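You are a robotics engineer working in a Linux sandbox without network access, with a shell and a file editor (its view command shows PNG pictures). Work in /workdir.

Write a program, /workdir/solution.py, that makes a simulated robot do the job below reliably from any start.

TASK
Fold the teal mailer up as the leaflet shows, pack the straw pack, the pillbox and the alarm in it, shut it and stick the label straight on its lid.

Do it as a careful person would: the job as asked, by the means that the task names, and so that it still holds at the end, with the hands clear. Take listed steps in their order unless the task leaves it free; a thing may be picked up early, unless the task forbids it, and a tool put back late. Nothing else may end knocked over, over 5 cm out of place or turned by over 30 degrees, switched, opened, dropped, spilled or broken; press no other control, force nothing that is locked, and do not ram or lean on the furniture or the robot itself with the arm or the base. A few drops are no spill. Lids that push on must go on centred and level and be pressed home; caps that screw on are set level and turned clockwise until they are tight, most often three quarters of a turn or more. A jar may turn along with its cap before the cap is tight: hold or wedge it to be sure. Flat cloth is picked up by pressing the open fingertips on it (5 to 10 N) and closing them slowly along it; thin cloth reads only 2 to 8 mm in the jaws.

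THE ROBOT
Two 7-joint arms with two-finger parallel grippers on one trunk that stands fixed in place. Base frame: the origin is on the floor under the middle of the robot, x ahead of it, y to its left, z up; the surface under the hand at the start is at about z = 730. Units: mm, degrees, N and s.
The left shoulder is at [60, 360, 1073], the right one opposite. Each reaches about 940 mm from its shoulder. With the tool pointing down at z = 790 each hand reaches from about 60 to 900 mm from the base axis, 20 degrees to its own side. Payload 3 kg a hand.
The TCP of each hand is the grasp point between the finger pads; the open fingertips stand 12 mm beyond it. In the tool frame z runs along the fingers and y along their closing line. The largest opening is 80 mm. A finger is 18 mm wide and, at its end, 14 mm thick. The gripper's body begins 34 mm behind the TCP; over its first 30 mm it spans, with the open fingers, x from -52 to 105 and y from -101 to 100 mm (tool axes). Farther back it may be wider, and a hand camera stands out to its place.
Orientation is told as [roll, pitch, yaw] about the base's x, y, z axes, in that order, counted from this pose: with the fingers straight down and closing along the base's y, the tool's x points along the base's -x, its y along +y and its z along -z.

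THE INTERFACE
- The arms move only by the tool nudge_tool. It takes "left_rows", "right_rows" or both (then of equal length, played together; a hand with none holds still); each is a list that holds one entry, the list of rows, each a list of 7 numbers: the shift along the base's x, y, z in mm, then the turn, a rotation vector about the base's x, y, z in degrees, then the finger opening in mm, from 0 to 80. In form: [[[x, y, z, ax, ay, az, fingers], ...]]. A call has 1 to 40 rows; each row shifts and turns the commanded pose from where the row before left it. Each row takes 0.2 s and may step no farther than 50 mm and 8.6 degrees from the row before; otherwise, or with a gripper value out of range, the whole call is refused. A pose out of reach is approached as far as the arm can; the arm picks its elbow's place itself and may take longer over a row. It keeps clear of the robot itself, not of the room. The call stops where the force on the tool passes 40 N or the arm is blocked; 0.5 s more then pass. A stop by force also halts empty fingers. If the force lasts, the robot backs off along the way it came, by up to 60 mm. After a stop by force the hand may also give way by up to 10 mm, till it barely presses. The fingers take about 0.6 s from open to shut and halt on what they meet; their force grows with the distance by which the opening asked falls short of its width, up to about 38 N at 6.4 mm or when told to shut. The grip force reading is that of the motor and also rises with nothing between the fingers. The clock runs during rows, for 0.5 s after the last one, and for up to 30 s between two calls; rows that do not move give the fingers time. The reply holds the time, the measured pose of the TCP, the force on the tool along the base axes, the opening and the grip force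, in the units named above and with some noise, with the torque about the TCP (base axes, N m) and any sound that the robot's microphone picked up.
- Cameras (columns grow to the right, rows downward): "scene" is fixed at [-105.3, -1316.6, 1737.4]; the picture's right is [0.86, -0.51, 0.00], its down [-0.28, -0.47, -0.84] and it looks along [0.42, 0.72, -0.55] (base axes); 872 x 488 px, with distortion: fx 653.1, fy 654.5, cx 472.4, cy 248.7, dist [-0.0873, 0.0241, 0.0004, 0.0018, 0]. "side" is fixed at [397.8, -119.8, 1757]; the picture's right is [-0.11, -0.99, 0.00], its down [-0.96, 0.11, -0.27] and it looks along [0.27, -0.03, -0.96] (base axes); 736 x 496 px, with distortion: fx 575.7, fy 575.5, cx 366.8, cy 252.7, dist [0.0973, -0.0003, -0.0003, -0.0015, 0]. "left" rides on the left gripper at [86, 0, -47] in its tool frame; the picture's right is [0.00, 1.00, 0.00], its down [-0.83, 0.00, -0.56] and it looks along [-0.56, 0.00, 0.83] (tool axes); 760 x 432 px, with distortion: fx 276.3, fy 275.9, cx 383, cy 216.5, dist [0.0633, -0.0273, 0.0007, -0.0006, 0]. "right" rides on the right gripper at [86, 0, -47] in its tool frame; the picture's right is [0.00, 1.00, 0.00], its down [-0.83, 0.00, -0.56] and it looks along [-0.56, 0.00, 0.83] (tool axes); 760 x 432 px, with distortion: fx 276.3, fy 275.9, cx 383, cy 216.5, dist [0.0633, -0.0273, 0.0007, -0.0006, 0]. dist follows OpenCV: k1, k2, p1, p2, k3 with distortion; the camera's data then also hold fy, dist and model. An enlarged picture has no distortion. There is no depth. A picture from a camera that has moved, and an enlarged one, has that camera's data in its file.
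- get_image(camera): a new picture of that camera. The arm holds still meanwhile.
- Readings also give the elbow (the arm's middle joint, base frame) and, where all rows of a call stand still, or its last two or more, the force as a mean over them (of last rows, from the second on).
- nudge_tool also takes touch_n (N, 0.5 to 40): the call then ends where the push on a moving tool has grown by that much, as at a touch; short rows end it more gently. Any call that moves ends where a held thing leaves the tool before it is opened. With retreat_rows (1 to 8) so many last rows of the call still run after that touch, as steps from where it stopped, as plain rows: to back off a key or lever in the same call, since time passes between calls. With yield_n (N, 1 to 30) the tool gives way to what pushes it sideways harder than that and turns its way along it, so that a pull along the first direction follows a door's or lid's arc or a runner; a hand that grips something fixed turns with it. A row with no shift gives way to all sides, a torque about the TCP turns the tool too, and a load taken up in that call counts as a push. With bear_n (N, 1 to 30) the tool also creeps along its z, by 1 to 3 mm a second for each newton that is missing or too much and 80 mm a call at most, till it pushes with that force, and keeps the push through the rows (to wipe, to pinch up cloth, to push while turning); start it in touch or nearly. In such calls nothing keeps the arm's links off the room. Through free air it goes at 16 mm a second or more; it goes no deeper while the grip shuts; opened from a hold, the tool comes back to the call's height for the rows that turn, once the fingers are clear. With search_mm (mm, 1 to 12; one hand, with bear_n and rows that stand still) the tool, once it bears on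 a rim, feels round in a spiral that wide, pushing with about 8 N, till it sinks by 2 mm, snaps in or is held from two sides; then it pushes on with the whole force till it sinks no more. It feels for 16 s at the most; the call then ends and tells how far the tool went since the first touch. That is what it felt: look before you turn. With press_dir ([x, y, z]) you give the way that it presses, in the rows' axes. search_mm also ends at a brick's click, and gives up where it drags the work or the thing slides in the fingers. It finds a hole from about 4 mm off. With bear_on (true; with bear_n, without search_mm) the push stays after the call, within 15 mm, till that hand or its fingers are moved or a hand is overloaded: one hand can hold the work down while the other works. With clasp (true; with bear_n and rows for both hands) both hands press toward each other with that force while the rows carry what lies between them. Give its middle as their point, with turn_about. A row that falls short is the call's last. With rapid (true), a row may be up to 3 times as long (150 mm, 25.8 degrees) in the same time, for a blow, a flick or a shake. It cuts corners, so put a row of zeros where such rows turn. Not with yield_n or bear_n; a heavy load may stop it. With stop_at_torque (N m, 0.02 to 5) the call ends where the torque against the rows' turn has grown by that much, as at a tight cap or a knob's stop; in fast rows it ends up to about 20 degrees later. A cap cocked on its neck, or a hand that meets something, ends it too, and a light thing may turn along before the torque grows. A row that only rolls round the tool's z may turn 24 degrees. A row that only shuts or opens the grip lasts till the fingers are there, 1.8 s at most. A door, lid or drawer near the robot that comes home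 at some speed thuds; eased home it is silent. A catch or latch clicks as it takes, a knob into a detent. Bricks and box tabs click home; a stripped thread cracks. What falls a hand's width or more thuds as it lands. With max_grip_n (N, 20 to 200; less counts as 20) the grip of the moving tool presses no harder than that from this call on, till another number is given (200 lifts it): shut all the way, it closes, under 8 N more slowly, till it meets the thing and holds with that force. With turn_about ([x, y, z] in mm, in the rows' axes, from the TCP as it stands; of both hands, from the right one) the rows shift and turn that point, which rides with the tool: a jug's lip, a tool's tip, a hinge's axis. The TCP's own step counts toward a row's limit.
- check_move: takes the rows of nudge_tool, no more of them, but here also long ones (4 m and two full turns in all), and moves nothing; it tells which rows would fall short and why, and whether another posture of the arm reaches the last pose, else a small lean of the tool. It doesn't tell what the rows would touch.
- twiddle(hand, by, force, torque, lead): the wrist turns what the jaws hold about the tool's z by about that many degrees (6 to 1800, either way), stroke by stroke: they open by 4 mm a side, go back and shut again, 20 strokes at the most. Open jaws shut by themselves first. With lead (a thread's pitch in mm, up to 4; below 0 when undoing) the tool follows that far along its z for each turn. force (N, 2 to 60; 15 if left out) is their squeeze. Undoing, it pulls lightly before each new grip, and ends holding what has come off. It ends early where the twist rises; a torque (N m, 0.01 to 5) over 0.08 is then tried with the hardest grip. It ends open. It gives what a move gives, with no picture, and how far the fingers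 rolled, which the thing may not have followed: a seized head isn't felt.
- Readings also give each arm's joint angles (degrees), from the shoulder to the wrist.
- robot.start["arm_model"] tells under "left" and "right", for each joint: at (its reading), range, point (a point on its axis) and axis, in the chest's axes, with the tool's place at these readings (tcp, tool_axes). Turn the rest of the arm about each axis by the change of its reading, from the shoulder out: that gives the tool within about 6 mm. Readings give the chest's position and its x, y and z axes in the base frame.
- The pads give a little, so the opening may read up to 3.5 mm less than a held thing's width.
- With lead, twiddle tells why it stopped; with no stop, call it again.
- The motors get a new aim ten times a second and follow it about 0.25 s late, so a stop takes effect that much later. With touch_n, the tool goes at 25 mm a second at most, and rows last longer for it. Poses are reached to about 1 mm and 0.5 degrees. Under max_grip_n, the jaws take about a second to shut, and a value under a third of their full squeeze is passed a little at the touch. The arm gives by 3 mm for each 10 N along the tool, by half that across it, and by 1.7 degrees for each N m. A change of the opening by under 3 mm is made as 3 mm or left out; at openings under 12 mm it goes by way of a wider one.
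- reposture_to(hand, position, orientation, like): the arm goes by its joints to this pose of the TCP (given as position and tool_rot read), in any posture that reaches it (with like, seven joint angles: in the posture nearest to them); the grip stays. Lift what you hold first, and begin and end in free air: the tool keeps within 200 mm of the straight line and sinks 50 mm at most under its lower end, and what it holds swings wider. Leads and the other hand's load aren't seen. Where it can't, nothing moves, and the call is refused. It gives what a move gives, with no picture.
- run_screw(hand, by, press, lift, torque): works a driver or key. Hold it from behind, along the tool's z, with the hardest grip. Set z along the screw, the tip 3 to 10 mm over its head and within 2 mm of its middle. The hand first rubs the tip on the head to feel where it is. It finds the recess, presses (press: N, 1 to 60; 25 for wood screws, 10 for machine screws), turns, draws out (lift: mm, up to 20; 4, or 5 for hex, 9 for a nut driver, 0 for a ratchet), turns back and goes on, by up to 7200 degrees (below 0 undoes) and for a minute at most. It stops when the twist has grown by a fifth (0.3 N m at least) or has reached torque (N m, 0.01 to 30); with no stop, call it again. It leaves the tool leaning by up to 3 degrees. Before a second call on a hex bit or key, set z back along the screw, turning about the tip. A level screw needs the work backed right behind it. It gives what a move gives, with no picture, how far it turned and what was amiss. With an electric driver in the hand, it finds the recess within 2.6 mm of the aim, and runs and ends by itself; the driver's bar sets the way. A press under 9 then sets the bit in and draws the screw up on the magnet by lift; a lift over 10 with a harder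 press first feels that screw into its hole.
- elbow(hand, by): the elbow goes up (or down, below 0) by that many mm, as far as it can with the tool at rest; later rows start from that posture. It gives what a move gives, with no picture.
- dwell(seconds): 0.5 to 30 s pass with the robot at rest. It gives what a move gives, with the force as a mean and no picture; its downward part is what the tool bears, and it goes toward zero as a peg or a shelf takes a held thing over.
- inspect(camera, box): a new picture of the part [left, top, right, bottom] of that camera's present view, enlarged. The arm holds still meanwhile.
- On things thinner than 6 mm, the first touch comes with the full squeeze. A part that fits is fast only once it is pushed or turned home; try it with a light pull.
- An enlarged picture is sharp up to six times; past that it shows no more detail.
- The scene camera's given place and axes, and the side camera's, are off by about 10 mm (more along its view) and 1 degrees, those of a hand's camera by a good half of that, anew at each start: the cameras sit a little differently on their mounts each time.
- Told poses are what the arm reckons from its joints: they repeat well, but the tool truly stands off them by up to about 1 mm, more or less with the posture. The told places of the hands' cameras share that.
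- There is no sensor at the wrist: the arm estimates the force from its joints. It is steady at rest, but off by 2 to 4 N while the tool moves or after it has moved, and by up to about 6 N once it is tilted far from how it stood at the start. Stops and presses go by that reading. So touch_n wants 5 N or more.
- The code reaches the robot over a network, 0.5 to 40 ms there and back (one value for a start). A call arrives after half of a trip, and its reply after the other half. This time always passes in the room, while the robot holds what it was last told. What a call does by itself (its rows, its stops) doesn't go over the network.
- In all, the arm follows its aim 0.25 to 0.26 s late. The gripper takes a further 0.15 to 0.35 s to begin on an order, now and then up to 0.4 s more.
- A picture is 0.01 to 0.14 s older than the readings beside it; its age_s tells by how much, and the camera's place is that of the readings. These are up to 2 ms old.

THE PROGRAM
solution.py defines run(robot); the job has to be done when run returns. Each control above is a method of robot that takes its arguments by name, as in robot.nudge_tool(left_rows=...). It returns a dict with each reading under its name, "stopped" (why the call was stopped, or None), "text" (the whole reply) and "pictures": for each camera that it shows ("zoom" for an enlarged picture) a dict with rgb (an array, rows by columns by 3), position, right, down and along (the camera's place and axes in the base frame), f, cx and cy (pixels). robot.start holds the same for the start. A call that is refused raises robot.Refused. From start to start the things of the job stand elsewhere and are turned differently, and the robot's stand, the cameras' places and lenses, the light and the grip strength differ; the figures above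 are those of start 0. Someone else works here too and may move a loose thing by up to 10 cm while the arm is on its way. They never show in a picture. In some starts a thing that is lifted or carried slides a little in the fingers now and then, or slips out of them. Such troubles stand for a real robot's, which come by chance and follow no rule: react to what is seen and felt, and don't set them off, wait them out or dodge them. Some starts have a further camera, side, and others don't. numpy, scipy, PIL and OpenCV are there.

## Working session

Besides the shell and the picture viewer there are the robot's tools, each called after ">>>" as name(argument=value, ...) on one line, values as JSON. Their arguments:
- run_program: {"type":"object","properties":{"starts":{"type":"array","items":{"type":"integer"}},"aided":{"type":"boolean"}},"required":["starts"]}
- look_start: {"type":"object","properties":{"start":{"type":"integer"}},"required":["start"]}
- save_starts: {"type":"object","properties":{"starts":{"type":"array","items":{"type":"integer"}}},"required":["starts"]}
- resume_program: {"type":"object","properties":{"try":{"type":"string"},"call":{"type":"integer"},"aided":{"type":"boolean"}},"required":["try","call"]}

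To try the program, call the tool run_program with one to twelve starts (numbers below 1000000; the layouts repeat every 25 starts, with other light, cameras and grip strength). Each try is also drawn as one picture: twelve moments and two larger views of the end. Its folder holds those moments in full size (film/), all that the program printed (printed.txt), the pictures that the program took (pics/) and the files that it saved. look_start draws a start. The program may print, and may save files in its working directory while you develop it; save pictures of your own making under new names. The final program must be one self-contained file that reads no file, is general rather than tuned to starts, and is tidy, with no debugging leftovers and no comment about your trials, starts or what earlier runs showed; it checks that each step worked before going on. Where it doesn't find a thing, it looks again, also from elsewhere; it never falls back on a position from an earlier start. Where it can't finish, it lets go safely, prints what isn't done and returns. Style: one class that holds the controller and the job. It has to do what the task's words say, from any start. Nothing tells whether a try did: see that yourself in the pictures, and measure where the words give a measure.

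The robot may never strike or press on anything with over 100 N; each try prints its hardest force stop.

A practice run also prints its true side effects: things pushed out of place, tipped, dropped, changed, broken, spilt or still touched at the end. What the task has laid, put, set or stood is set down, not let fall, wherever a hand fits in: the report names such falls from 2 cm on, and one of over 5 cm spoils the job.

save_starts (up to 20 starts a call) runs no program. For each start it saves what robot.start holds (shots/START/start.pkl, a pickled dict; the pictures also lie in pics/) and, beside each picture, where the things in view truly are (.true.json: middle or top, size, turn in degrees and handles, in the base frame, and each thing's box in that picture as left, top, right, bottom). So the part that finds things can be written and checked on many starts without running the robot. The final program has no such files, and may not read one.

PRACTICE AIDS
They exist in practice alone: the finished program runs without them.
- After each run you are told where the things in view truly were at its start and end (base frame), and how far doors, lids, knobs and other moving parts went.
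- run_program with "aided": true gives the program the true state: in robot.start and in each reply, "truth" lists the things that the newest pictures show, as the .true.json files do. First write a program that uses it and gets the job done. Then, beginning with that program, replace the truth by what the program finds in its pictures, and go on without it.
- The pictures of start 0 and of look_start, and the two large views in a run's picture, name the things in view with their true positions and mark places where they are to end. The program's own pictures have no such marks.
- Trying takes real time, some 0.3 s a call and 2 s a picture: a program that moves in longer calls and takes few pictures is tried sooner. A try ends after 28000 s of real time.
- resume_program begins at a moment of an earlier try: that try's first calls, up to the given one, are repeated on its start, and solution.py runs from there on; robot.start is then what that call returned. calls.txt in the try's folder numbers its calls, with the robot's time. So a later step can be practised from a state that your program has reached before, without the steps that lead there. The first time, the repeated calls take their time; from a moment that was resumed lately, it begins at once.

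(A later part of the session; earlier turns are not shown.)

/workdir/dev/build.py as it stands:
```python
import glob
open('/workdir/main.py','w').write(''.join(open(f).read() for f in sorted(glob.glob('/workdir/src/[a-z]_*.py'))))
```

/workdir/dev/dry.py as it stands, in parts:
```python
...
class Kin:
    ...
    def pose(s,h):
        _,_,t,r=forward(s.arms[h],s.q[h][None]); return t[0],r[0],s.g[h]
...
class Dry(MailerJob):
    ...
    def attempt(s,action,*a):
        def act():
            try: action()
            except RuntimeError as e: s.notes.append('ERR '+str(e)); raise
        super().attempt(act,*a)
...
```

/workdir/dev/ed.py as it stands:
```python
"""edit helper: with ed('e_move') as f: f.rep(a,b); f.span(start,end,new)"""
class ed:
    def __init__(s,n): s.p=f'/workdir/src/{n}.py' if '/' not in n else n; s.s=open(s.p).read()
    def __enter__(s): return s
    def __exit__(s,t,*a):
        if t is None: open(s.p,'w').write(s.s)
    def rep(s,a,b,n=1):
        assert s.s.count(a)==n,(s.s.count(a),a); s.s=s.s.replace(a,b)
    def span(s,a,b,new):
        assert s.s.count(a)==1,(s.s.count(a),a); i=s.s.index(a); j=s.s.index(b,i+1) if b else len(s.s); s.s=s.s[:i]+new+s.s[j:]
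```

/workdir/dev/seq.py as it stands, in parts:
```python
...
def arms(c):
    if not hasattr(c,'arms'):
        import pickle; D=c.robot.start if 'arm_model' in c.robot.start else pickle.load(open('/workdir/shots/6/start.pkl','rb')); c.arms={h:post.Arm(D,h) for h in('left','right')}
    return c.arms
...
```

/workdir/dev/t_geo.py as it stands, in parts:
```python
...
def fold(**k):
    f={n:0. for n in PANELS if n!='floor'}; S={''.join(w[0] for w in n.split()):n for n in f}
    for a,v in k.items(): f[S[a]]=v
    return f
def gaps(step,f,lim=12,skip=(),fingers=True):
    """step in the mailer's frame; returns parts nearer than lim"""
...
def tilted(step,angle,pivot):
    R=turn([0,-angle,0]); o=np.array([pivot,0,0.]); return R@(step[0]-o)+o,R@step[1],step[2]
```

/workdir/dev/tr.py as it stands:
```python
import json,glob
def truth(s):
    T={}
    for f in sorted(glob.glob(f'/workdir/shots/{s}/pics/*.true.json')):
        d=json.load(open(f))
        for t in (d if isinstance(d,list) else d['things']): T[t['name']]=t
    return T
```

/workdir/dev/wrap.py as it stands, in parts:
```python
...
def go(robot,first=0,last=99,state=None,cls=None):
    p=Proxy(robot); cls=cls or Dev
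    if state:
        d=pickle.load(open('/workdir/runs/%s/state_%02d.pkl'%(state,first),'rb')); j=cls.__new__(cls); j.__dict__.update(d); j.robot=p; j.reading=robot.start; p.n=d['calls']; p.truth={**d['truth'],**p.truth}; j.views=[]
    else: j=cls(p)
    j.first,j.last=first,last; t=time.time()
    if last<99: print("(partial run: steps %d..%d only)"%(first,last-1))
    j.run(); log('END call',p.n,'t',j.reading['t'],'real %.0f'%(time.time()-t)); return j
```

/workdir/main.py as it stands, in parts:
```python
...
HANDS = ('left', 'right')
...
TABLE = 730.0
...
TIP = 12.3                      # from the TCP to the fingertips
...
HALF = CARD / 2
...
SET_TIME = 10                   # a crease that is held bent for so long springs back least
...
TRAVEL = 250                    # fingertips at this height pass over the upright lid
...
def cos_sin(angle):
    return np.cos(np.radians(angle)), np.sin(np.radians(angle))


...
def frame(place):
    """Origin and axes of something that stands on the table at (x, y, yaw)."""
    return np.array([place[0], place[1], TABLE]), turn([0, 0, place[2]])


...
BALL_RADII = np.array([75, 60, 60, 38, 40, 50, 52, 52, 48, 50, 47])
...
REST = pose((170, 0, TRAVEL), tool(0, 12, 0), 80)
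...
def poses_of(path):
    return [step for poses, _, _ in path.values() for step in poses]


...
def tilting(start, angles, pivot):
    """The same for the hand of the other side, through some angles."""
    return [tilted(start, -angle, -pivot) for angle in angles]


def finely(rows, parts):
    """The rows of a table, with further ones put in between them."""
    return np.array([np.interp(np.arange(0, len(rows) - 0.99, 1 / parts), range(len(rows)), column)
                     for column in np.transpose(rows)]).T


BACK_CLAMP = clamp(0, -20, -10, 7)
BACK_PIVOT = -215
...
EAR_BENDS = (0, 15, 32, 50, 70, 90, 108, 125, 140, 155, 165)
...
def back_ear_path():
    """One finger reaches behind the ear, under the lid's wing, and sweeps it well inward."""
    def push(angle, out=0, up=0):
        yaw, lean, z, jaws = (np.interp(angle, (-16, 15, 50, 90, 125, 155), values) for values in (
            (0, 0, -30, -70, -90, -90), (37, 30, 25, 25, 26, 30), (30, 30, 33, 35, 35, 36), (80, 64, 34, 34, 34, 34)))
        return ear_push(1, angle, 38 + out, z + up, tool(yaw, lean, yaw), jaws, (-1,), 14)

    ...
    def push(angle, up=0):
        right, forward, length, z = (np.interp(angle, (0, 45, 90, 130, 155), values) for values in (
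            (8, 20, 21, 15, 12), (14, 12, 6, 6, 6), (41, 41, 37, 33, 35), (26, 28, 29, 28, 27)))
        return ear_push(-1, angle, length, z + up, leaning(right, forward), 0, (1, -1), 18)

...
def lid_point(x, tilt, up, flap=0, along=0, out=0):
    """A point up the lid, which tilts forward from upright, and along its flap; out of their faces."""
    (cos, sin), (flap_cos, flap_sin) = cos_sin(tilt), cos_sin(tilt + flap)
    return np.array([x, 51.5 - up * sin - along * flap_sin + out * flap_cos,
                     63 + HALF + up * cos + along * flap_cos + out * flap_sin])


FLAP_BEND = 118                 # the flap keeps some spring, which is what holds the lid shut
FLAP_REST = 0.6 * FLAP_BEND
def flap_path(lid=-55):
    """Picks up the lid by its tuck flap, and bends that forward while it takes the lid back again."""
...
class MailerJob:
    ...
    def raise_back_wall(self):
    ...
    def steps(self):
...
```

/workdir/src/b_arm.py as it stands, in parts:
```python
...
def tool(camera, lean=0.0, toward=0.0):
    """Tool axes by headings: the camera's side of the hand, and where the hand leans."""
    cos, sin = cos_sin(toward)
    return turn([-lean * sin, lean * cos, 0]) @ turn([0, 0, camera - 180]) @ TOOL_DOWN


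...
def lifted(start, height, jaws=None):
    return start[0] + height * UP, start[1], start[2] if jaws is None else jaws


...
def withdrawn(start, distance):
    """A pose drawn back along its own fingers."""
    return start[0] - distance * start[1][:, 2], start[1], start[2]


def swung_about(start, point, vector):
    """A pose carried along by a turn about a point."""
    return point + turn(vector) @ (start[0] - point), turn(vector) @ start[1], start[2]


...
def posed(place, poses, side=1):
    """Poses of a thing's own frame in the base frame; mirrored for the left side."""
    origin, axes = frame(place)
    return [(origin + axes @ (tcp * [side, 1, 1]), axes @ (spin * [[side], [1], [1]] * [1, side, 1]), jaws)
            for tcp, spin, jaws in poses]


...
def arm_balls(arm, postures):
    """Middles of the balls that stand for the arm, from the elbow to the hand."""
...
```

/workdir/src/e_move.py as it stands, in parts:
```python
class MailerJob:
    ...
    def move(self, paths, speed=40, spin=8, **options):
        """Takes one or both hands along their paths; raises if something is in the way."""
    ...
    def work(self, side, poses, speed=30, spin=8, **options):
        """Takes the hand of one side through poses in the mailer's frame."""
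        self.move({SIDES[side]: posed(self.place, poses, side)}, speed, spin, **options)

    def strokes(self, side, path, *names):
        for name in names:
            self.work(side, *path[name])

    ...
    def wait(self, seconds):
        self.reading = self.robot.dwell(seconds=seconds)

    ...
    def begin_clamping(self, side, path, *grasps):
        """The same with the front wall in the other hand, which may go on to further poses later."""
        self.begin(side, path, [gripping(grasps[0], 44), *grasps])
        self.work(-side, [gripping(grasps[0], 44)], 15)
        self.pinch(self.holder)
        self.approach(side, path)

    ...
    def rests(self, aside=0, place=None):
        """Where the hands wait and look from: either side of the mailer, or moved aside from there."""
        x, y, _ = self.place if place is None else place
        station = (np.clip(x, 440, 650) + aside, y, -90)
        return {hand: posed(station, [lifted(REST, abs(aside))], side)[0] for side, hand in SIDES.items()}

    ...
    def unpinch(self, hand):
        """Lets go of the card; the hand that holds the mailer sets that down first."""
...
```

```bash
cd /workdir/dev; export OMP_NUM_THREADS=1 OPENBLAS_NUM_THREADS=1; cat > e2.py <<'E'
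from ed import ed
with ed('b_arm') as f:
    f.rep('''def gripping(start, jaws):''','''def moved(start, shift):
    return start[0] + shift, start[1], start[2]


def gripping(start, jaws):''')
with ed('c_paths') as f:
    f.rep("approach=([push(-26, 60, 50), push(-26, 30, 5), push(-26)], 20, 8),","approach=([moved(push(0, out, up), (0, 14, 0)) for out, up in ((55, 50), (30, 5), (3, 0))], 20, 8),")
    f.rep("(0, 35, TIP - 22))","(0, -35, TIP - 22))")
    f.rep("""(-101, FLAP_BEND))
    def hook""","""(-101, FLAP_BEND))

    def hook""")
E
python e2.py; python build.py; cat > t_x.py <<'E'
from t_geo import *
for bw,l in((86,-55),(78,-62),(88,-45)):
    print('ears',bw,l); p=back_ear_path()
    for k in p:
        ang={'approach':[0]*3,'bend':EAR_BENDS,'ease':(140,115,90,90)}.get(k,[90]*20)
        for a,s in zip(ang,p[k][0]):
            g=gaps(s,fold(fw=84,bw=bw,l=l,rbe=min(a,154)),7,('right back ear',))
            if g: print('   ',k,a,g)
print('flap'); p=flap_path()
T=dict(fw=90,bw=90,rbe=90,lbe=90,rfe=90,lfe=90,row=90,low=90,rwt=90,lwt=90,riw=90,liw=90)
for t,s in zip([-55,-55]+list(np.linspace(-55,-20,6))+[-20],p['approach'][0]+p['hook'][0]): print(t,s[0],gaps(s,fold(l=t,**T),8))
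E
python t_x.py
```

```text
ears 86 -55
    bend 0 ['body/rlw 7']
    bend 70 ['body/fw 2', 'body/rfe 5']
    bend 90 ['body/fw 3']
    bend 155 ['rod/fw 4']
    bend 165 ['cam/fw 4', 'rod/fw 1']
    ease 90 ['body/fw 3']
ears 78 -62
    approach 0 ['body/rlw 4']
    bend 0 ['body/rlw 1']
    bend 70 ['body/fw 2', 'body/rfe 5']
    bend 90 ['body/fw 3']
    bend 155 ['rod/fw 4']
    bend 165 ['cam/fw 4', 'rod/fw 1']
    ease 90 ['body/fw 3']
ears 88 -45
    bend 70 ['body/fw 2', 'body/rfe 5']
    bend 90 ['body/fw 3']
    bend 155 ['rod/fw 4']
    bend 165 ['cam/fw 4', 'rod/fw 1']
    ease 90 ['body/fw 3']
flap
-55 [ 20. 162. 205.] []
-55 [ 20. 162. 145.] []
-55.0 [ 20. 145. 142.] ['f-1_1/tf -0', 'f-1_2/tf 3']
-48.0 [ 20. 133. 158.] ['f-1_0/tf 7', 'f-1_1/tf -0', 'f-1_2/tf 4']
-41.0 [ 20. 119. 174.] ['f-1_0/tf 5', 'f-1_1/tf -0', 'f-1_2/tf 5']
-34.0 [ 20. 103. 188.] ['f-1_0/tf 3', 'f-1_1/tf -0', 'f-1_2/tf 6']
-27.0 [ 20.  86. 200.] ['f-1_0/tf 1', 'f-1_1/tf -1', 'f-1_2/tf 6']
-20.0 [ 20.  68. 209.] ['f-1_0/tf -1', 'f-1_1/tf -2', 'f-1_2/tf 6']
-20 [ 20. 102. 203.] []
```

```bash
cd /workdir/dev; export OMP_NUM_THREADS=1 OPENBLAS_NUM_THREADS=1; (python dry.py 7 8 1 5 6 > /tmp/d1.txt 2>&1 &) ; python dry.py 0 2 3 4 16 > /tmp/d2.txt 2>&1; sleep 20; cat /tmp/d1.txt /tmp/d2.txt
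```

```text
7 edge 334 wall [404 -40 -90] tray [540   0 -90] lid [480   0 -90] t 965 real 54
   1 make room:  | park alarm [444 350 270]; park straw [594 400 270]
   2 raise the front wall: reach r -24 | push [404. -40. -90.]
   3 raise the back wall: arms -11 | 
   18 stick the label on: fix r 12 | 
8 edge 432 wall [512 -20 -80] tray [547   0 -90] lid [507  60 -90] t 909 real 43
   2 raise the front wall:  | push [512. -20. -80.]
   3 raise the back wall: arms -4 | 
   13 pack the straw pack: fix l 6 | 
   14 pack the pillbox:  | grip pillb 4
   18 stick the label on: fix r 12 | 
1 edge 382 wall [452   0 -90] tray [540 -40 -90] lid [480   0 -90] t 931 real 44
   2 raise the front wall:  | push [452.   0. -90.]
   3 raise the back wall: arms -22 | 
   17 shut the lid: room l 3 | 
   18 stick the label on: fix r 12 | 
5 edge 384 wall [454   0 -90] tray [540  60 -90] lid [480   0 -90] t 926 real 51
   1 make room:  | grip straw 20; park straw [614 538  90]
   2 raise the front wall:  | push [454.   0. -90.]
   3 raise the back wall: arms -22 | 
   18 stick the label on: fix r 12 | 
6 edge 284 wall [364 -20 -80] tray [460   0 -90] lid [460 -20 -90] t 928 real 47
   1 make room:  | grip alarm 45; park alarm [424 435 180]
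   2 raise the front wall: room r 5, reach r -29 | push [364. -20. -80.]
   18 stick the label on: fix r 12 | 
0 edge 428 wall [ 508 -160  -80] tray [523   0 -90] lid [503  60 -90] t 961 real 48
   1 make room:  | park pillb [628 336   0]
   2 raise the front wall:  | push [ 538. -160.  -50.]; push [ 508. -160.  -80.]
   13 pack the straw pack:  | grip straw 4
   18 stick the label on: fix r 12 | 
2 edge 428 wall [ 508 -120  -80] tray [543   0 -90] lid [503  60 -90] t 964 real 50
   1 make room:  | park straw [598 386  90]; grip alarm 48; park alarm [688 311 270]
   2 raise the front wall:  | push [ 508. -120.  -80.]
   3 raise the back wall: arms 23 | 
   18 stick the label on: fix r 12 | 
3 edge 334 wall [404   0 -90] tray [540 140 -90] lid [480   0 -90] t 943 real 50
   1 make room:  | park pillb [654 534   0]
   2 raise the front wall:  | push [404.   0. -90.]
   3 raise the back wall: arms -6 | 
   18 stick the label on: fix r 12 | 
4 edge 334 wall [404 -40 -90] tray [480   0 -90] lid [480   0 -90] t 921 real 46
   1 make room:  | park alarm [714 234  90]
   2 raise the front wall: fix r 5 | push [404. -40. -90.]
   3 raise the back wall: arms -11 | 
   14 pack the pillbox:  | grip pillb 4
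   18 stick the label on: reach r -8, fix r 12 | 
16 edge 284 wall [354 -20 -90] tray [560 160 -90] lid [480  60 -90] t 1001 real 65
   1 make room:  | park straw [394 534 270]; park pillb [664 534  90]; park alarm [724 259  90]
   2 raise the front wall: reach l -42, fix r 11 | push [394.  40. -90.]; push [354. -20. -90.]
   3 raise the back wall: arms 19 | 
   18 stick the label on: room r 3, reach r -82, fix r 12 | 
```

```bash
cd /workdir/dev; export OMP_NUM_THREADS=1 OPENBLAS_NUM_THREADS=1; cat > t_x.py <<'E'
from dry import *
import dry as D
class K2(Kin):
    on=False
    def check(s):
        super().check()
        if s.on:
            B={h:arm_balls(s.arms[h],s.q[h]) for h in HANDS}; d=np.linalg.norm(B['left'][:,None]-B['right'][None],axis=-1)-BALL_RADII[:,None]-BALL_RADII
            if d.min()<25:
                o,M=frame(s.job.place); print('%.1f'%s.t,round(d.min()),np.unravel_index(d.argmin(),d.shape),*[(s.pose(h)[0]-o)@M for h in HANDS],s.q['left'],s.q['right'])
n=int(sys.argv[1]); k=K2(n); j=Dry(k); j.n=n; k.job=j; j.notes=[]
for i,(w,f) in enumerate(j.steps()[:4]):
    k.on=i==3; f()
E
python t_x.py 1 | sed 's/np.int64//g' | awk 'NR%3==1'
```

```text
143.3 -4 ((5), (8)) [-173.   -0.  262.] [-30. -63. 165.] [-19. -19.  42. 148.  33.  47. -91.] [ -1.  20.  54. 130. -38.  48. -10.]
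```

```bash
cd /workdir/dev; export OMP_NUM_THREADS=1 OPENBLAS_NUM_THREADS=1; python t_x.py 1 | sed 's/np.int64//g';python t_x.py 7 | sed 's/np.int64//g'
```

```text
143.3 -4 ((5), (8)) [-173.   -0.  262.] [-30. -63. 165.] [-19. -19.  42. 148.  33.  47. -91.] [ -1.  20.  54. 130. -38.  48. -10.]
143.5 -22 ((5), (8)) [-173.   -0.  262.] [-30. -63. 189.] [-19. -19.  42. 148.  33.  47. -91.] [ -4.  16.  57. 130. -33.  50. -13.]
144.2 13 ((5), (8)) [-173.   -0.  262.] [  4. -52. 201.] [-19. -19.  42. 148.  33.  47. -91.] [-14.   7.  62. 137. -22.  43. -25.]
182.1 5 ((5), (8)) [-173.   36.  262.] [-30. -63. 165.] [-28. -24.  56. 146.  41.  50. -91.] [-57.  -8. 112. 144.  -6.  37. -29.]
182.3 -11 ((5), (8)) [-173.   36.  262.] [-30. -63. 189.] [-28. -24.  56. 146.  41.  50. -91.] [-52.   1. 106. 143. -18.  42. -21.]
183.0 15 ((5), (8)) [-173.   36.  262.] [  4. -46. 201.] [-28. -24.  56. 146.  41.  50. -91.] [-61.  15. 109. 147. -34.  45. -16.]
```

```bash
cd /workdir/dev; export OMP_NUM_THREADS=1 OPENBLAS_NUM_THREADS=1; cat > e2.py <<'E'
from ed import ed
with ed('c_paths') as f:
    f.rep("REST = pose((170, 0, TRAVEL), tool(0, 12, 0), 80)\n","REST = pose((170, 0, TRAVEL), tool(0, 12, 0), 80)\nASIDE = moved(REST, (55, 0, 0))\n")
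with ed('e_move') as f:
    f.rep("rest, poses = self.rests()[worker],","rest, poses = self.rests(rest=ASIDE)[worker],")
    f.rep("def rests(self, aside=0, place=None):","def rests(self, aside=0, place=None, rest=REST):")
    f.rep("[lifted(REST, abs(aside))]","[lifted(rest, abs(aside))]")
    f.rep("self.move({hand: [self.rests()[hand]]})","self.move({hand: [self.rests(rest=ASIDE)[hand]]})")
E
python e2.py; python build.py; (python dry.py 7:10 8:10 1:10 5:10 > /tmp/d1.txt 2>&1 &) ; python dry.py 2:10 3:10 4:10 16:10 > /tmp/d2.txt 2>&1; sleep 5; cat /tmp/d1.txt /tmp/d2.txt; ls ../runs | tail -12
```

```text
7 edge 334 wall [404 -40 -90] tray [540   0 -90] lid [480   0 -90] t 525 real 39
   1 make room:  | park alarm [444 350 270]; park straw [594 400 270]
   2 raise the front wall: reach r -24 | push [404. -40. -90.]
8 edge 432 wall [512 -20 -80] tray [547   0 -90] lid [507  60 -90] t 475 real 29
   2 raise the front wall:  | push [512. -20. -80.]
1 edge 382 wall [452   0 -90] tray [540 -40 -90] lid [480   0 -90] t 479 real 30
   2 raise the front wall:  | push [452.   0. -90.]
   3 raise the back wall: arms 18 | 
5 edge 384 wall [454   0 -90] tray [540  60 -90] lid [480   0 -90] t 497 real 36
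   1 make room:  | grip straw 20; park straw [614 538  90]
   2 raise the front wall:  | push [454.   0. -90.]
   3 raise the back wall: arms 15 | 
2 edge 428 wall [ 508 -120  -80] tray [543   0 -90] lid [503  60 -90] t 533 real 38
   1 make room:  | park straw [598 386  90]; grip alarm 48; park alarm [688 311 270]
   2 raise the front wall:  | push [ 508. -120.  -80.]
3 edge 334 wall [404   0 -90] tray [540 140 -90] lid [480   0 -90] t 504 real 35
   1 make room:  | park pillb [654 534   0]
   2 raise the front wall:  | push [404.   0. -90.]
4 edge 334 wall [404 -40 -90] tray [480   0 -90] lid [480   0 -90] t 501 real 32
   1 make room:  | park alarm [714 234  90]
   2 raise the front wall: fix r 5 | push [404. -40. -90.]
16 edge 284 wall [354 -20 -90] tray [560 160 -90] lid [480  60 -90] t 586 real 52
   1 make room:  | park straw [394 534 270]; park pillb [664 534  90]; park alarm [724 259  90]
   2 raise the front wall: reach l -42, fix r 11 | push [394.  40. -90.]; push [354. -20. -90.]
062_start126
062_start127
062_start128
063_start1
063_start5
063_start7
063_start8
064_start1
065_start1
065_start5
065_start7
065_start8
```

```bash
cd /workdir/dev; export OMP_NUM_THREADS=1 OPENBLAS_NUM_THREADS=1; python t_x.py 5 | sed 's/np.int64//g'; sed -i "s/j.truth=//; s/; j.views=\[\]$/; j.views=[]; j.pinching=j.pinching or {}/" wrap.py; grep -n "j.views" wrap.py; cat > ../solution.py <<'E'
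import sys; sys.path.insert(0,'/workdir/dev')
from wrap import *
def run(robot): go(robot,3,5,'065_start7')
E
```

```text
161.8 15 ((5), (8)) [-228.   -0.  262.] [-30. -63. 189.] [ -31.  -24.   46.  149.   38.   52. -102.] [-65. -19. 117. 132.   8.  44. -42.]
103:        d=pickle.load(open('/workdir/runs/%s/state_%02d.pkl'%(state,first),'rb')); j=cls.__new__(cls); j.__dict__.update(d); j.robot=p; j.reading=robot.start; p.n=d['calls']; p.truth={**d['truth'],**p.truth}; j.views=[]; j.pinching=j.pinching or {}
```

>>> resume_program(try="065_start7", call=91, aided=true)

```text
start 7: the program ran to its end; ended at 311 s after 64 calls; force stops 0; side effects: none; picture: runs/066_start7/film.png
truly, at the start (base frame, mm): teal mailer middle [451.0, -75.0, 731.0], turned -94.0 degrees; straw pack middle [593.0, 173.0, 738.0], turned -101.0 degrees; teal mailer inside top [455.0, -75.0, 733.0], turned -94.0 degrees; pillbox middle [715.0, 296.0, 738.0], turned 106.0 degrees; alarm middle [525.0, 284.0, 737.0], turned -1.0 degrees; label middle [631.0, -442.0, 805.0], turned -120.0 degrees; teal mailer right back ear middle [525.0, -193.0, 731.0], turned to 0.0 degrees (shut 90.0, open 0.0); teal mailer right lid wing middle [608.0, -192.0, 731.0], turned to 0.0 degrees (shut 90.0, open 0.0); teal mailer right outer wall middle [442.0, -200.0, 731.0], turned to -0.0 degrees (shut 90.0, open 0.0); teal mailer right wall top middle [440.0, -235.0, 731.0], turned to -0.0 degrees (shut 90.0, open 0.0); teal mailer right inner wall middle [438.0, -268.0, 731.0], turned to -0.0 degrees (shut 90.0, open 0.0); teal mailer back wall middle [534.0, -81.0, 731.0], turned to -0.0 degrees (shut 90.0, open 0.0); teal mailer lid middle [615.0, -87.0, 731.0], turned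 to -0.0 degrees (shut 90.0, open 0.0); teal mailer tuck flap middle [693.0, -92.0, 731.0], turned to -0.0 degrees (shut 90.0, open 0.0); teal mailer left inner wall middle [465.0, 118.0, 731.0], turned to -0.0 degrees (shut 90.0, open 0.0); teal mailer right front ear middle [362.0, -182.0, 731.0], turned to -0.0 degrees (shut 90.0, open 0.0)
truly, at the end (base frame, mm): teal mailer middle [547.0, 3.0, 732.0], turned -87.0 degrees; straw pack middle [621.0, 384.0, 738.0], turned -91.0 degrees; teal mailer inside top [551.0, 3.0, 733.0], turned -87.0 degrees; pillbox middle [715.0, 296.0, 738.0], turned 106.0 degrees; alarm middle [441.0, 347.0, 737.0], turned 89.0 degrees; label middle [631.0, -442.0, 805.0], turned -120.0 degrees; teal mailer left lid wing middle [666.0, 115.0, 803.0], turned to 1.3 degrees (shut 90.0, open 0.0); teal mailer left front ear middle [486.0, 112.0, 761.0], turned to -0.7 degrees (shut 90.0, open 0.0); teal mailer left back ear middle [605.0, 119.0, 759.0], turned to -1.1 degrees (shut 90.0, open 0.0); teal mailer right front ear middle [499.0, -112.0, 761.0], turned to -0.5 degrees (shut 90.0, open 0.0); teal mailer right back ear middle [596.0, -89.0, 768.0], turned to 79.4 degrees (shut 90.0, open 0.0); teal mailer right lid wing middle [678.0, -95.0, 803.0], turned to 1.0 degrees (shut 90.0, open 0.0); teal mailer left wall top middle [539.0, 163.0, 732.0], turned to 1.1 degrees (shut 90.0, open 0.0); teal mailer left inner wall middle [537.0, 196.0, 732.0], turned to -0.0 degrees (shut 90.0, open 0.0); teal mailer left outer wall middle [540.0, 128.0, 732.0], turned to -0.0 degrees (shut 90.0, open 0.0); teal mailer right inner wall middle [558.0, -191.0, 733.0], turned to 1.1 degrees (shut 90.0, open 0.0)
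truly, parts that move: teal mailer right back ear turns from 90 (shut) to 0 (open) degrees: 0 at the start, -1.2 to 145 on the way, 79.4 at the end; teal mailer right lid wing turns from 90 (shut) to 0 (open) degrees: 0 at the start, 0 to 1 on the way, 1 at the end; teal mailer right outer wall turns from 90 (shut) to 0 (open) degrees: -0 at the start, -0 to 2.6 on the way, 0.1 at the end; teal mailer right wall top turns from 90 (shut) to 0 (open) degrees: -0 at the start, -0 to 1.2 on the way, 1.1 at the end; teal mailer right inner wall turns from 90 (shut) to 0 (open) degrees: -0 at the start, -0 to 1.3 on the way, 1.1 at the end; teal mailer back wall turns from 90 (shut) to 0 (open) degrees: -0 at the start, -0 to 140.3 on the way, 66.3 at the end; teal mailer lid turns from 90 (shut) to 0 (open) degrees: -0 at the start, -92.9 to -0 on the way, -50.9 at the end; teal mailer tuck flap turns from 90 (shut) to 0 (open) degrees: -0 at the start, -0 to -0 on the way, -0 at the end
(partial run: steps 3..4 only)
The mailer is folded, packed, shut and labelled.
```

```bash
cd /workdir; cat runs/066_start7/log.txt; ls runs/066_start7 runs/066_start7/film
```

```text
STEP 3 raise the back wall call 91 t 174.6
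      pinch c99 r F[-1  2  1] [ 0.2 -0.3  0.1]   
      approach c101 l[-129  213  133] e[ 0 -1 -1] F[-2  1  0] g80/0 r F[-1  0  1] [-0.5 -0.2  0.3]   
      enter c103 l[-83 171 116] e[0 0 0] F[0 2 0] g80/0 r F[-3  0  0] [14.5 -1.4  0.3] fw 76  
      pinch c104 l[-83 171 115] e[0 0 0] F[-1  2  0] g3/32 r F[-2  0  0] [16.2 -1.1  0. ]   
      bend c106 l[-105   42   85] e[-1  2  3] F[-1  3 11] g3/31 r F[-3 -2  0] [-0.4 -2.2  0.4] bw 138 l -91  
      ease c108 l[-104   97   99] e[0 1 0] F[-2  1  3] g3/32 r F[-3  0  0] [ 0.1 -1.2 -0.2] bw 90 l -52  
      leave c111 l[-146  125  220] e[ 0  0 -1] F[ 0  0 -1] g40/0 r F[-2  1  0] [ 0.1 -0.8 -0.1] bw 75 l -50  
      feel c113 r F[-2 -1  1] [ 0.1 -0.8 -0.1] bw 73 l -50  
   look c119 t240 [406.6  20.2 -82.5] err [-0.8  0.5 -0.5] share 0.96 fw 83/83 *bw 73/73 *l -50/-50 cpu 1
STEP 4 fold in the right back ear call 119 t 239.5
      pinch c124 r[ 40 -53  37] e[0 0 0] F[-2  1 -2] g3/31 [-1.1 -0.   0.2]   
   look c131 t258 [539.2   0.9 -89.4] err [-1.1 -0.2  0.4] share 0.94 fw 84/84 bw 70/70 l -50/-50 cpu 0
      bear c142 l F[-4 -6 20] [-0.6  0.2  0.1]   
      approach c144 l F[-3 -5 20] r[127  32  29] e[ 0  0 -1] F[-2  2  0] g72/0 [-0.6 -0.2 -0. ]   
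      bend c145 l F[-3 -5 20] r[37 33 36] e[1 0 0] F[-2  0  2] g34/1 [-0.6 -0.5 -0.1] rbe 145 bw 64  
      ease c147 l F[-4 -1 21] r[92 28 40] e[2 0 1] F[ 0 -2  6] g35/1 [-1.1  4.9  1.2] rbe 62 bw 53  
      square c148 l F[-3  0 20] r[90 21 32] e[0 1 0] F[-1  3  2] g34/0 [-1.9  8.6  2.5] rbe 79  
      leave c149 l F[-3  1 19] r[91 21 92] e[ 1  0 -1] F[-2  2  1] g34/0 [-2.   8.8  2.4] rbe 79  
   look c155 t311 [547.5   3.  -86.6] err [-0.1 -0.5 -0.4] share 0.93 fw 84/84 bw 66/66 l -50/-51 *rbe 88/79 cpu 1
END call 155 t 311.1 real 211
runs/066_start7:
calls.txt
film
film.png
log.txt
pics
printed.txt
solution.py
state_03.pkl
state_04.pkl
state_05.pkl

runs/066_start7/film:
00_0s.png
01_36s.png
02_56s.png
03_75s.png
04_92s.png
05_112s.png
06_125s.png
07_151s.png
08_185s.png
09_226s.png
10_267s.png
11_311s.png
```

View /workdir/runs/066_start7/film.png

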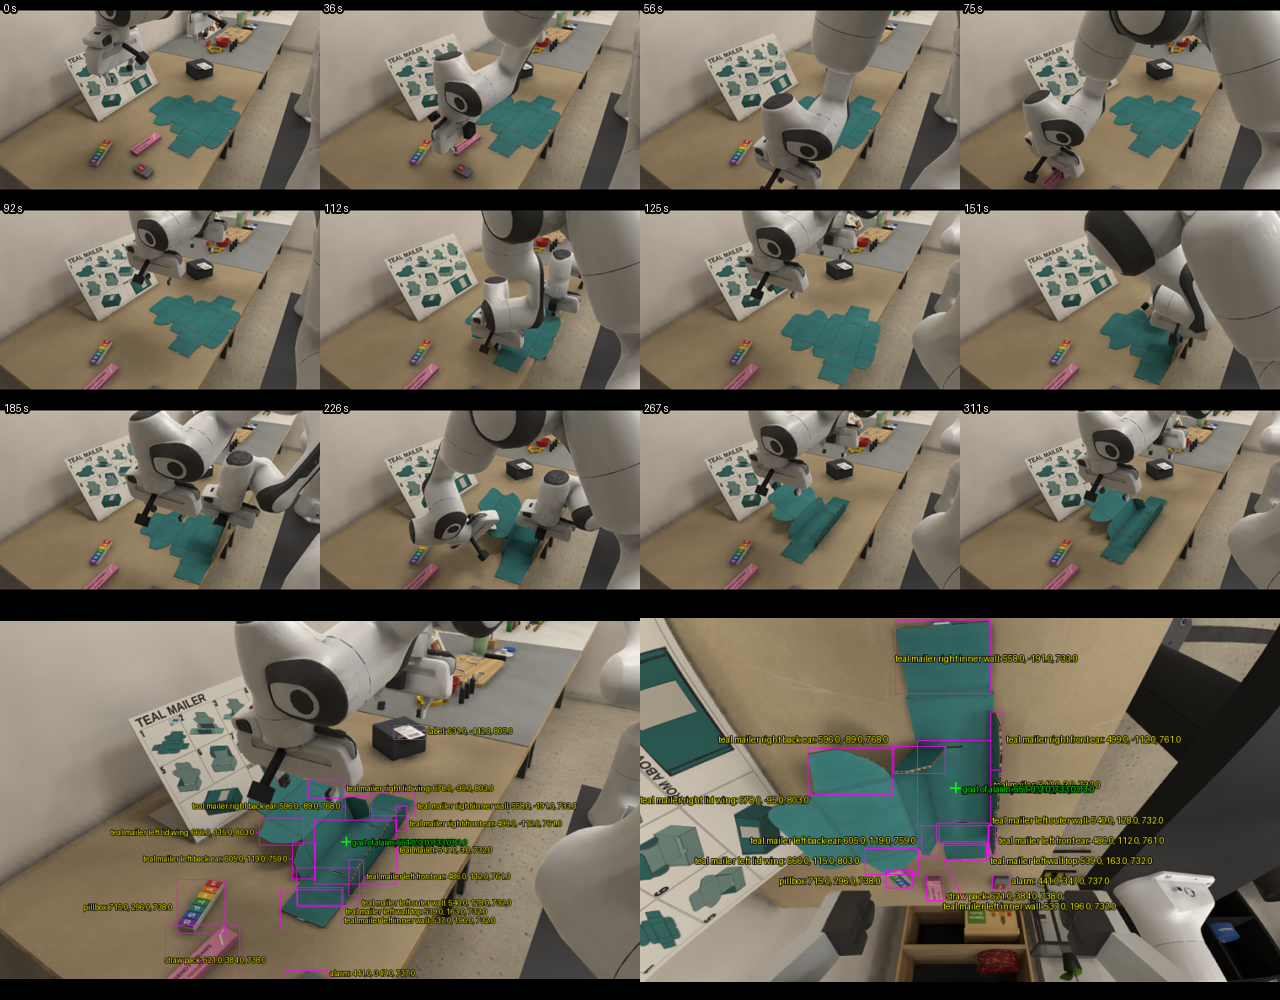

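```bash
cd /workdir; grep -n "def flap_path" -A22 src_v1/c_paths.py; grep -n "def fold_flap" -A22 src_v1/h_job.py; grep -n "TRAY_BOXES =" -A2 src_v1/b_arm.py
```

```text
204:def flap_path():
205-    """Pinches the tuck flap, and bends it forward while it takes the lid back out of the way."""
206-    def pinch(tilt, flap, jaws=0, along=35):
207-        return pose(lid_point(20, tilt, 100, flap, along), tool(0, tilt + flap, -90), jaws)
208-
209-    bend = ((-5, 15), (-20, 30), (-35, 46), (-52, 64), (-68, 82), (-80, 95), (-90, 106), (-101, FLAP_BEND))
210-    return dict(approach=([pinch(7, 10, 70, 90), pinch(7, 10, 70)], 20, 8),
211-                bend=([pinch(*angles) for angles in bend], 8, 4),
212-                ease=([pinch(-80, 94), pinch(-62, FLAP_REST + 2)], 8, 4),
213-                leave=([pinch(-62, FLAP_REST + 2, 30, 100)], 20, 8))
214-
215-
216-def wing_path():
217-    """One pad hooks a wing of the lid, which leans back, and bends it well over the lid."""
218-    def hook(out, z, lean, jaws, tilt=0, up=42, back=28):
219-        lid, axes = turn([32 + tilt, 0, 0]), leaning(lean, -back)
220-        tcp, _, _ = pose((82 + out, up, z), axes, jaws, (0, -jaws / 2, TIP))
221-        return lid_point(0, 0, 0) + lid @ tcp, lid @ axes, jaws
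222-
223-    def swung(angle, tilt=0):
224-        lean = np.interp(angle, [0, 60], [32, 43])
225-        cos, sin = cos_sin(angle)
226-        inward = np.array(cos_sin(90 - lean) if angle < 90 - lean else (cos, sin))
281:    def fold_flap(self):
282-        def action():
283-            self.begin_holding(-1, path, 'top of the front wall')
284-            self.pinch('left')
285-            self.strokes(-1, path, 'bend')
286-            self.wait(SET_TIME)
287-            self.strokes(-1, path, 'ease')
288-            self.unpinch('left')
289-            self.strokes(-1, path, 'leave')
290-
291-        path = flap_path()
292-        self.box_attempt(action, {'lid': -58, 'tuck flap': FLAP_REST},
293-                         lambda: self.fold['lid'] < -40 and self.fold['tuck flap'] > 50)
294-
295-    def fold_wing(self, side):
296-        def action():
297-            self.begin(side, path, front_clamp(30))
298-            self.work(-side, [front_clamp(30)], 15)
299-            self.pinch(self.holder)
300-            self.approach(side, path)
301-            self.follow_path(side, path)
302-
303-        path, wing = wing_path(), f'{SIDES[side]} lid wing'
83:TRAY_BOXES = np.array([((-228, -53, 0), (228, 53, 30)), ((-140, -70, 0), (140, 70, 70))], float)
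84-
85-
```

```bash
cd /workdir/dev; export OMP_NUM_THREADS=1 OPENBLAS_NUM_THREADS=1; cat > e2.py <<'E'
from ed import ed
with ed('c_paths') as f:
    f.span("# The mailer's tilt, and the slopes","def ear_push",'''

def back_raising(wall=0, lid=0):
    """The mailer's tilt, and the slopes of the back wall and the lid, while these are raised."""
    rows = [row for row in ((21, 12, 22), (16, 30, 38), (8, 50, 50)) if row[2] > lid + 5]
    return finely([(np.interp(lid, [22, 38, 55], [21, 16, 0]), wall, lid), *rows, (0, 70, 52)], 3)


def back_wall_path(raising):
    """Pinches a wing of the lid while the mailer is tilted; bends the back wall well over under the
    hand that holds the front wall, and then the lid upright again."""
    def pinch(tilt, wall, lid, jaws=0):
        cos, sin = cos_sin(wall)
        ridge = np.array([0, 51.5 + 63 * cos, HALF + 63 * sin])
        upright = pose(ridge + [104, 0, 57], tool(0, 50, 0), jaws)
        return tilted(swung_about(upright, ridge, [lid - 90, 0, 0]), tilt, BACK_PIVOT)

    def through(*slopes):
        return [pinch(0, *pair) for pair in finely(slopes, 3)]

    entry, rest = pinch(*raising[0], 80), pinch(0, 85, 73, 40)
    return dict(approach=([lifted(withdrawn(entry, 65), 110), withdrawn(entry, 65)], 25, 8),
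                enter=([entry], 10, 8),
                rise=([pinch(*angles) for angles in raising], 7, 4),
                bend=(through((70, 52), (100, 52), (125, 51), (151, 50)), 4, 4),
                right=(through((140, 48), (105, 50), (75, 56), (68, 74), (68, 92)), 6, 4),
                ease=(through((68, 92), (76, 78), (85, 73)), 6, 4),
                leave=([withdrawn(rest, 55), lifted(withdrawn(rest, 55), 100)], 20, 8))


''')
    f.rep("pose((90, 22, 34), tool(-90, 20, -90), jaws)","pose((90, 24, 39), tool(-90, 20, -90), jaws)")
    f.span("def flap_path(","def wing_path",'''def flap_path(lid=-12, bent=0):
    """Pinches the tuck flap, and bends it forward while it takes the lid back out of the way."""
    def pinch(tilt, flap, jaws=0, along=35):
        return pose(lid_point(20, tilt, 100, flap, along), tool(0, tilt + flap, -90), jaws)

    bend = ((-20, 24), (-35, 44), (-52, 64), (-68, 82), (-80, 95), (-90, 106), (-101, FLAP_BEND))
    return dict(approach=([pinch(lid, bent, 70, 90), pinch(lid, bent, 70)], 20, 8),
                bend=([pinch(tilt, flap) for tilt, flap in bend if tilt < lid or flap == FLAP_BEND], 8, 4),
                ease=([pinch(-80, 94), pinch(-62, FLAP_REST + 2)], 8, 4),
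                leave=([pinch(-62, FLAP_REST + 2, 30, 100)], 20, 8))


''')
    f.rep("BACK_RAISING[:, 0], BACK_PIVOT)),","back_raising()[:, 0], BACK_PIVOT)),")
    f.rep("poses_of(back_wall_path())","poses_of(back_wall_path(back_raising()))")
with ed('b_arm') as f:
    f.rep("((-136, 0, 60), (136, 205, 150))]","((-136, 0, 60), (136, 110, 150))]")
with ed('h_job') as f:
    f.span("    def raise_back_wall","    def fold_ear",'''    def raise_back_wall(self):
        def action():
            raising = back_raising(self.fold['back wall'], self.fold['back wall'] + self.fold['lid'])
            path, lowering = back_wall_path(raising), tilting(BACK_CLAMP, raising[:, 0], BACK_PIVOT)
            self.begin_clamping(-1, path, BACK_CLAMP, lowering[0], BACK_CLAMP)
            self.work(1, lowering[::-1], 10)
            self.strokes(-1, path, 'enter')
            self.pinch('left')
            poses, speed, spin = path['rise']
            self.move({'left': posed(self.place, poses, -1), 'right': posed(self.place, lowering)}, speed, spin)
            for stroke in ('bend', 'right'):
                self.strokes(-1, path, stroke)
                self.wait(SET_TIME)
            self.strokes(-1, path, 'ease')
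            self.unpinch('left')
            self.strokes(-1, path, 'leave')

        self.attempt(action, {'back wall': 84, 'lid': -12},
                     lambda: self.fold['back wall'] > 72 and self.fold['lid'] > -35)

''')
    f.rep("flap_path(self.fold['lid'])","flap_path(self.fold['lid'], self.fold['tuck flap'])")
    f.rep("            self.strokes(-1, path, 'hook')\n","")
E
python e2.py; python build.py; cat > t_x.py <<'E'
from t_geo import *
p=back_wall_path(back_raising()); C=(lambda q:(q[0]-[0,0,TABLE],q[1],q[2]))(posed((0,0,0),[BACK_CLAMP],-1)[0])
for k,W in (('bend',((70, 52), (100, 52), (125, 51), (151, 50))),('right',((140, 48), (105, 50), (75, 56), (68, 74), (68, 92))),('ease',((68, 92), (76, 78), (85, 73)))):
  for w,s in zip(finely(W,3),p[k][0]):
    f=fold(fw=83,bw=w[0],l=w[1]-w[0]); print(k,w,gaps(s,f,9,('right lid wing',)),gaps(C,f,12,('front wall',)))
print(back_raising(),back_raising(45,25),back_raising(70,60))
E
python t_x.py; python dry.py 7:4 8:4
```

```text
bend [70. 52.] [] []
bend [80. 52.] [] []
bend [90. 52.] [] []
bend [100.  52.] [] []
bend [108.  52.] [] ['body/l 12']
bend [117.  51.] [] ['body/l 8']
bend [125.  51.] [] ['body/l 5']
bend [134.  51.] [] ['body/l 3']
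bend [142.  50.] [] ['body/l 3']
bend [151.  50.] [] ['body/l 5']
right [140.  48.] [] ['body/l 6']
right [128.  49.] [] ['body/l 6']
right [117.  49.] [] ['body/l 9']
right [105.  50.] [] []
right [95. 52.] [] []
right [85. 54.] [] []
right [75. 56.] [] []
right [73. 62.] [] []
right [70. 68.] [] []
right [68. 74.] [] []
right [68. 80.] [] []
right [68. 86.] [] []
right [68. 92.] [] []
ease [68. 92.] [] []
ease [71. 87.] [] []
ease [73. 83.] [] []
ease [76. 78.] [] []
ease [79. 76.] [] []
ease [82. 75.] [] []
ease [85. 73.] [] []
[[21.  0.  0.]
 [21.  4.  7.]
 [21.  8. 15.]
 [21. 12. 22.]
 [19. 18. 27.]
 [18. 24. 33.]
 [16. 30. 38.]
 [13. 37. 42.]
 [11. 43. 46.]
 [ 8. 50. 50.]
 [ 5. 57. 51.]
 [ 3. 63. 51.]
 [ 0. 70. 52.]] [[20. 45. 25.]
 [19. 40. 29.]
 [17. 35. 34.]
 [16. 30. 38.]
 [13. 37. 42.]
 [11. 43. 46.]
 [ 8. 50. 50.]
 [ 5. 57. 51.]
 [ 3. 63. 51.]
 [ 0. 70. 52.]] [[ 0. 70. 60.]
 [ 0. 70. 57.]
 [ 0. 70. 55.]
 [ 0. 70. 52.]]
7 edge 334 wall [404 -40 -90] tray [540   0 -90] lid [480   0 -90] t 205 real 24
   1 make room:  | park alarm [444 350 270]; park straw [594 400 270]
   2 raise the front wall: reach r -24 | push [404. -40. -90.]
8 edge 432 wall [512 -20 -80] tray [547   0 -90] lid [507  60 -90] t 160 real 19
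   2 raise the front wall:  | push [512. -20. -80.]
```

```bash
cd /workdir/dev; export OMP_NUM_THREADS=1 OPENBLAS_NUM_THREADS=1; cat > e2.py <<'E'
from ed import ed
with ed('c_paths') as f:
    f.rep("rows = [row for row in ((21, 12, 22), (16, 30, 38), (8, 50, 50)) if row[2] > lid + 5]","rows = [(tilt, max(wall, low), slope) for tilt, low, slope in ((21, 12, 22), (16, 30, 38), (8, 50, 50))\n            if slope > lid + 5]")
    f.rep("(100, 52), (125, 51), (151, 50)), 4, 4)","(100, 51), (125, 47), (151, 47)), 4, 4)")
    f.rep("through((140, 48), (105, 50)","through((140, 46), (105, 49)")
E
python e2.py; python build.py; cat > ../solution.py <<'E'
import sys; sys.path.insert(0,'/workdir/dev')
from wrap import *
def run(robot): go(robot)
E
```

```text
(no output)
```

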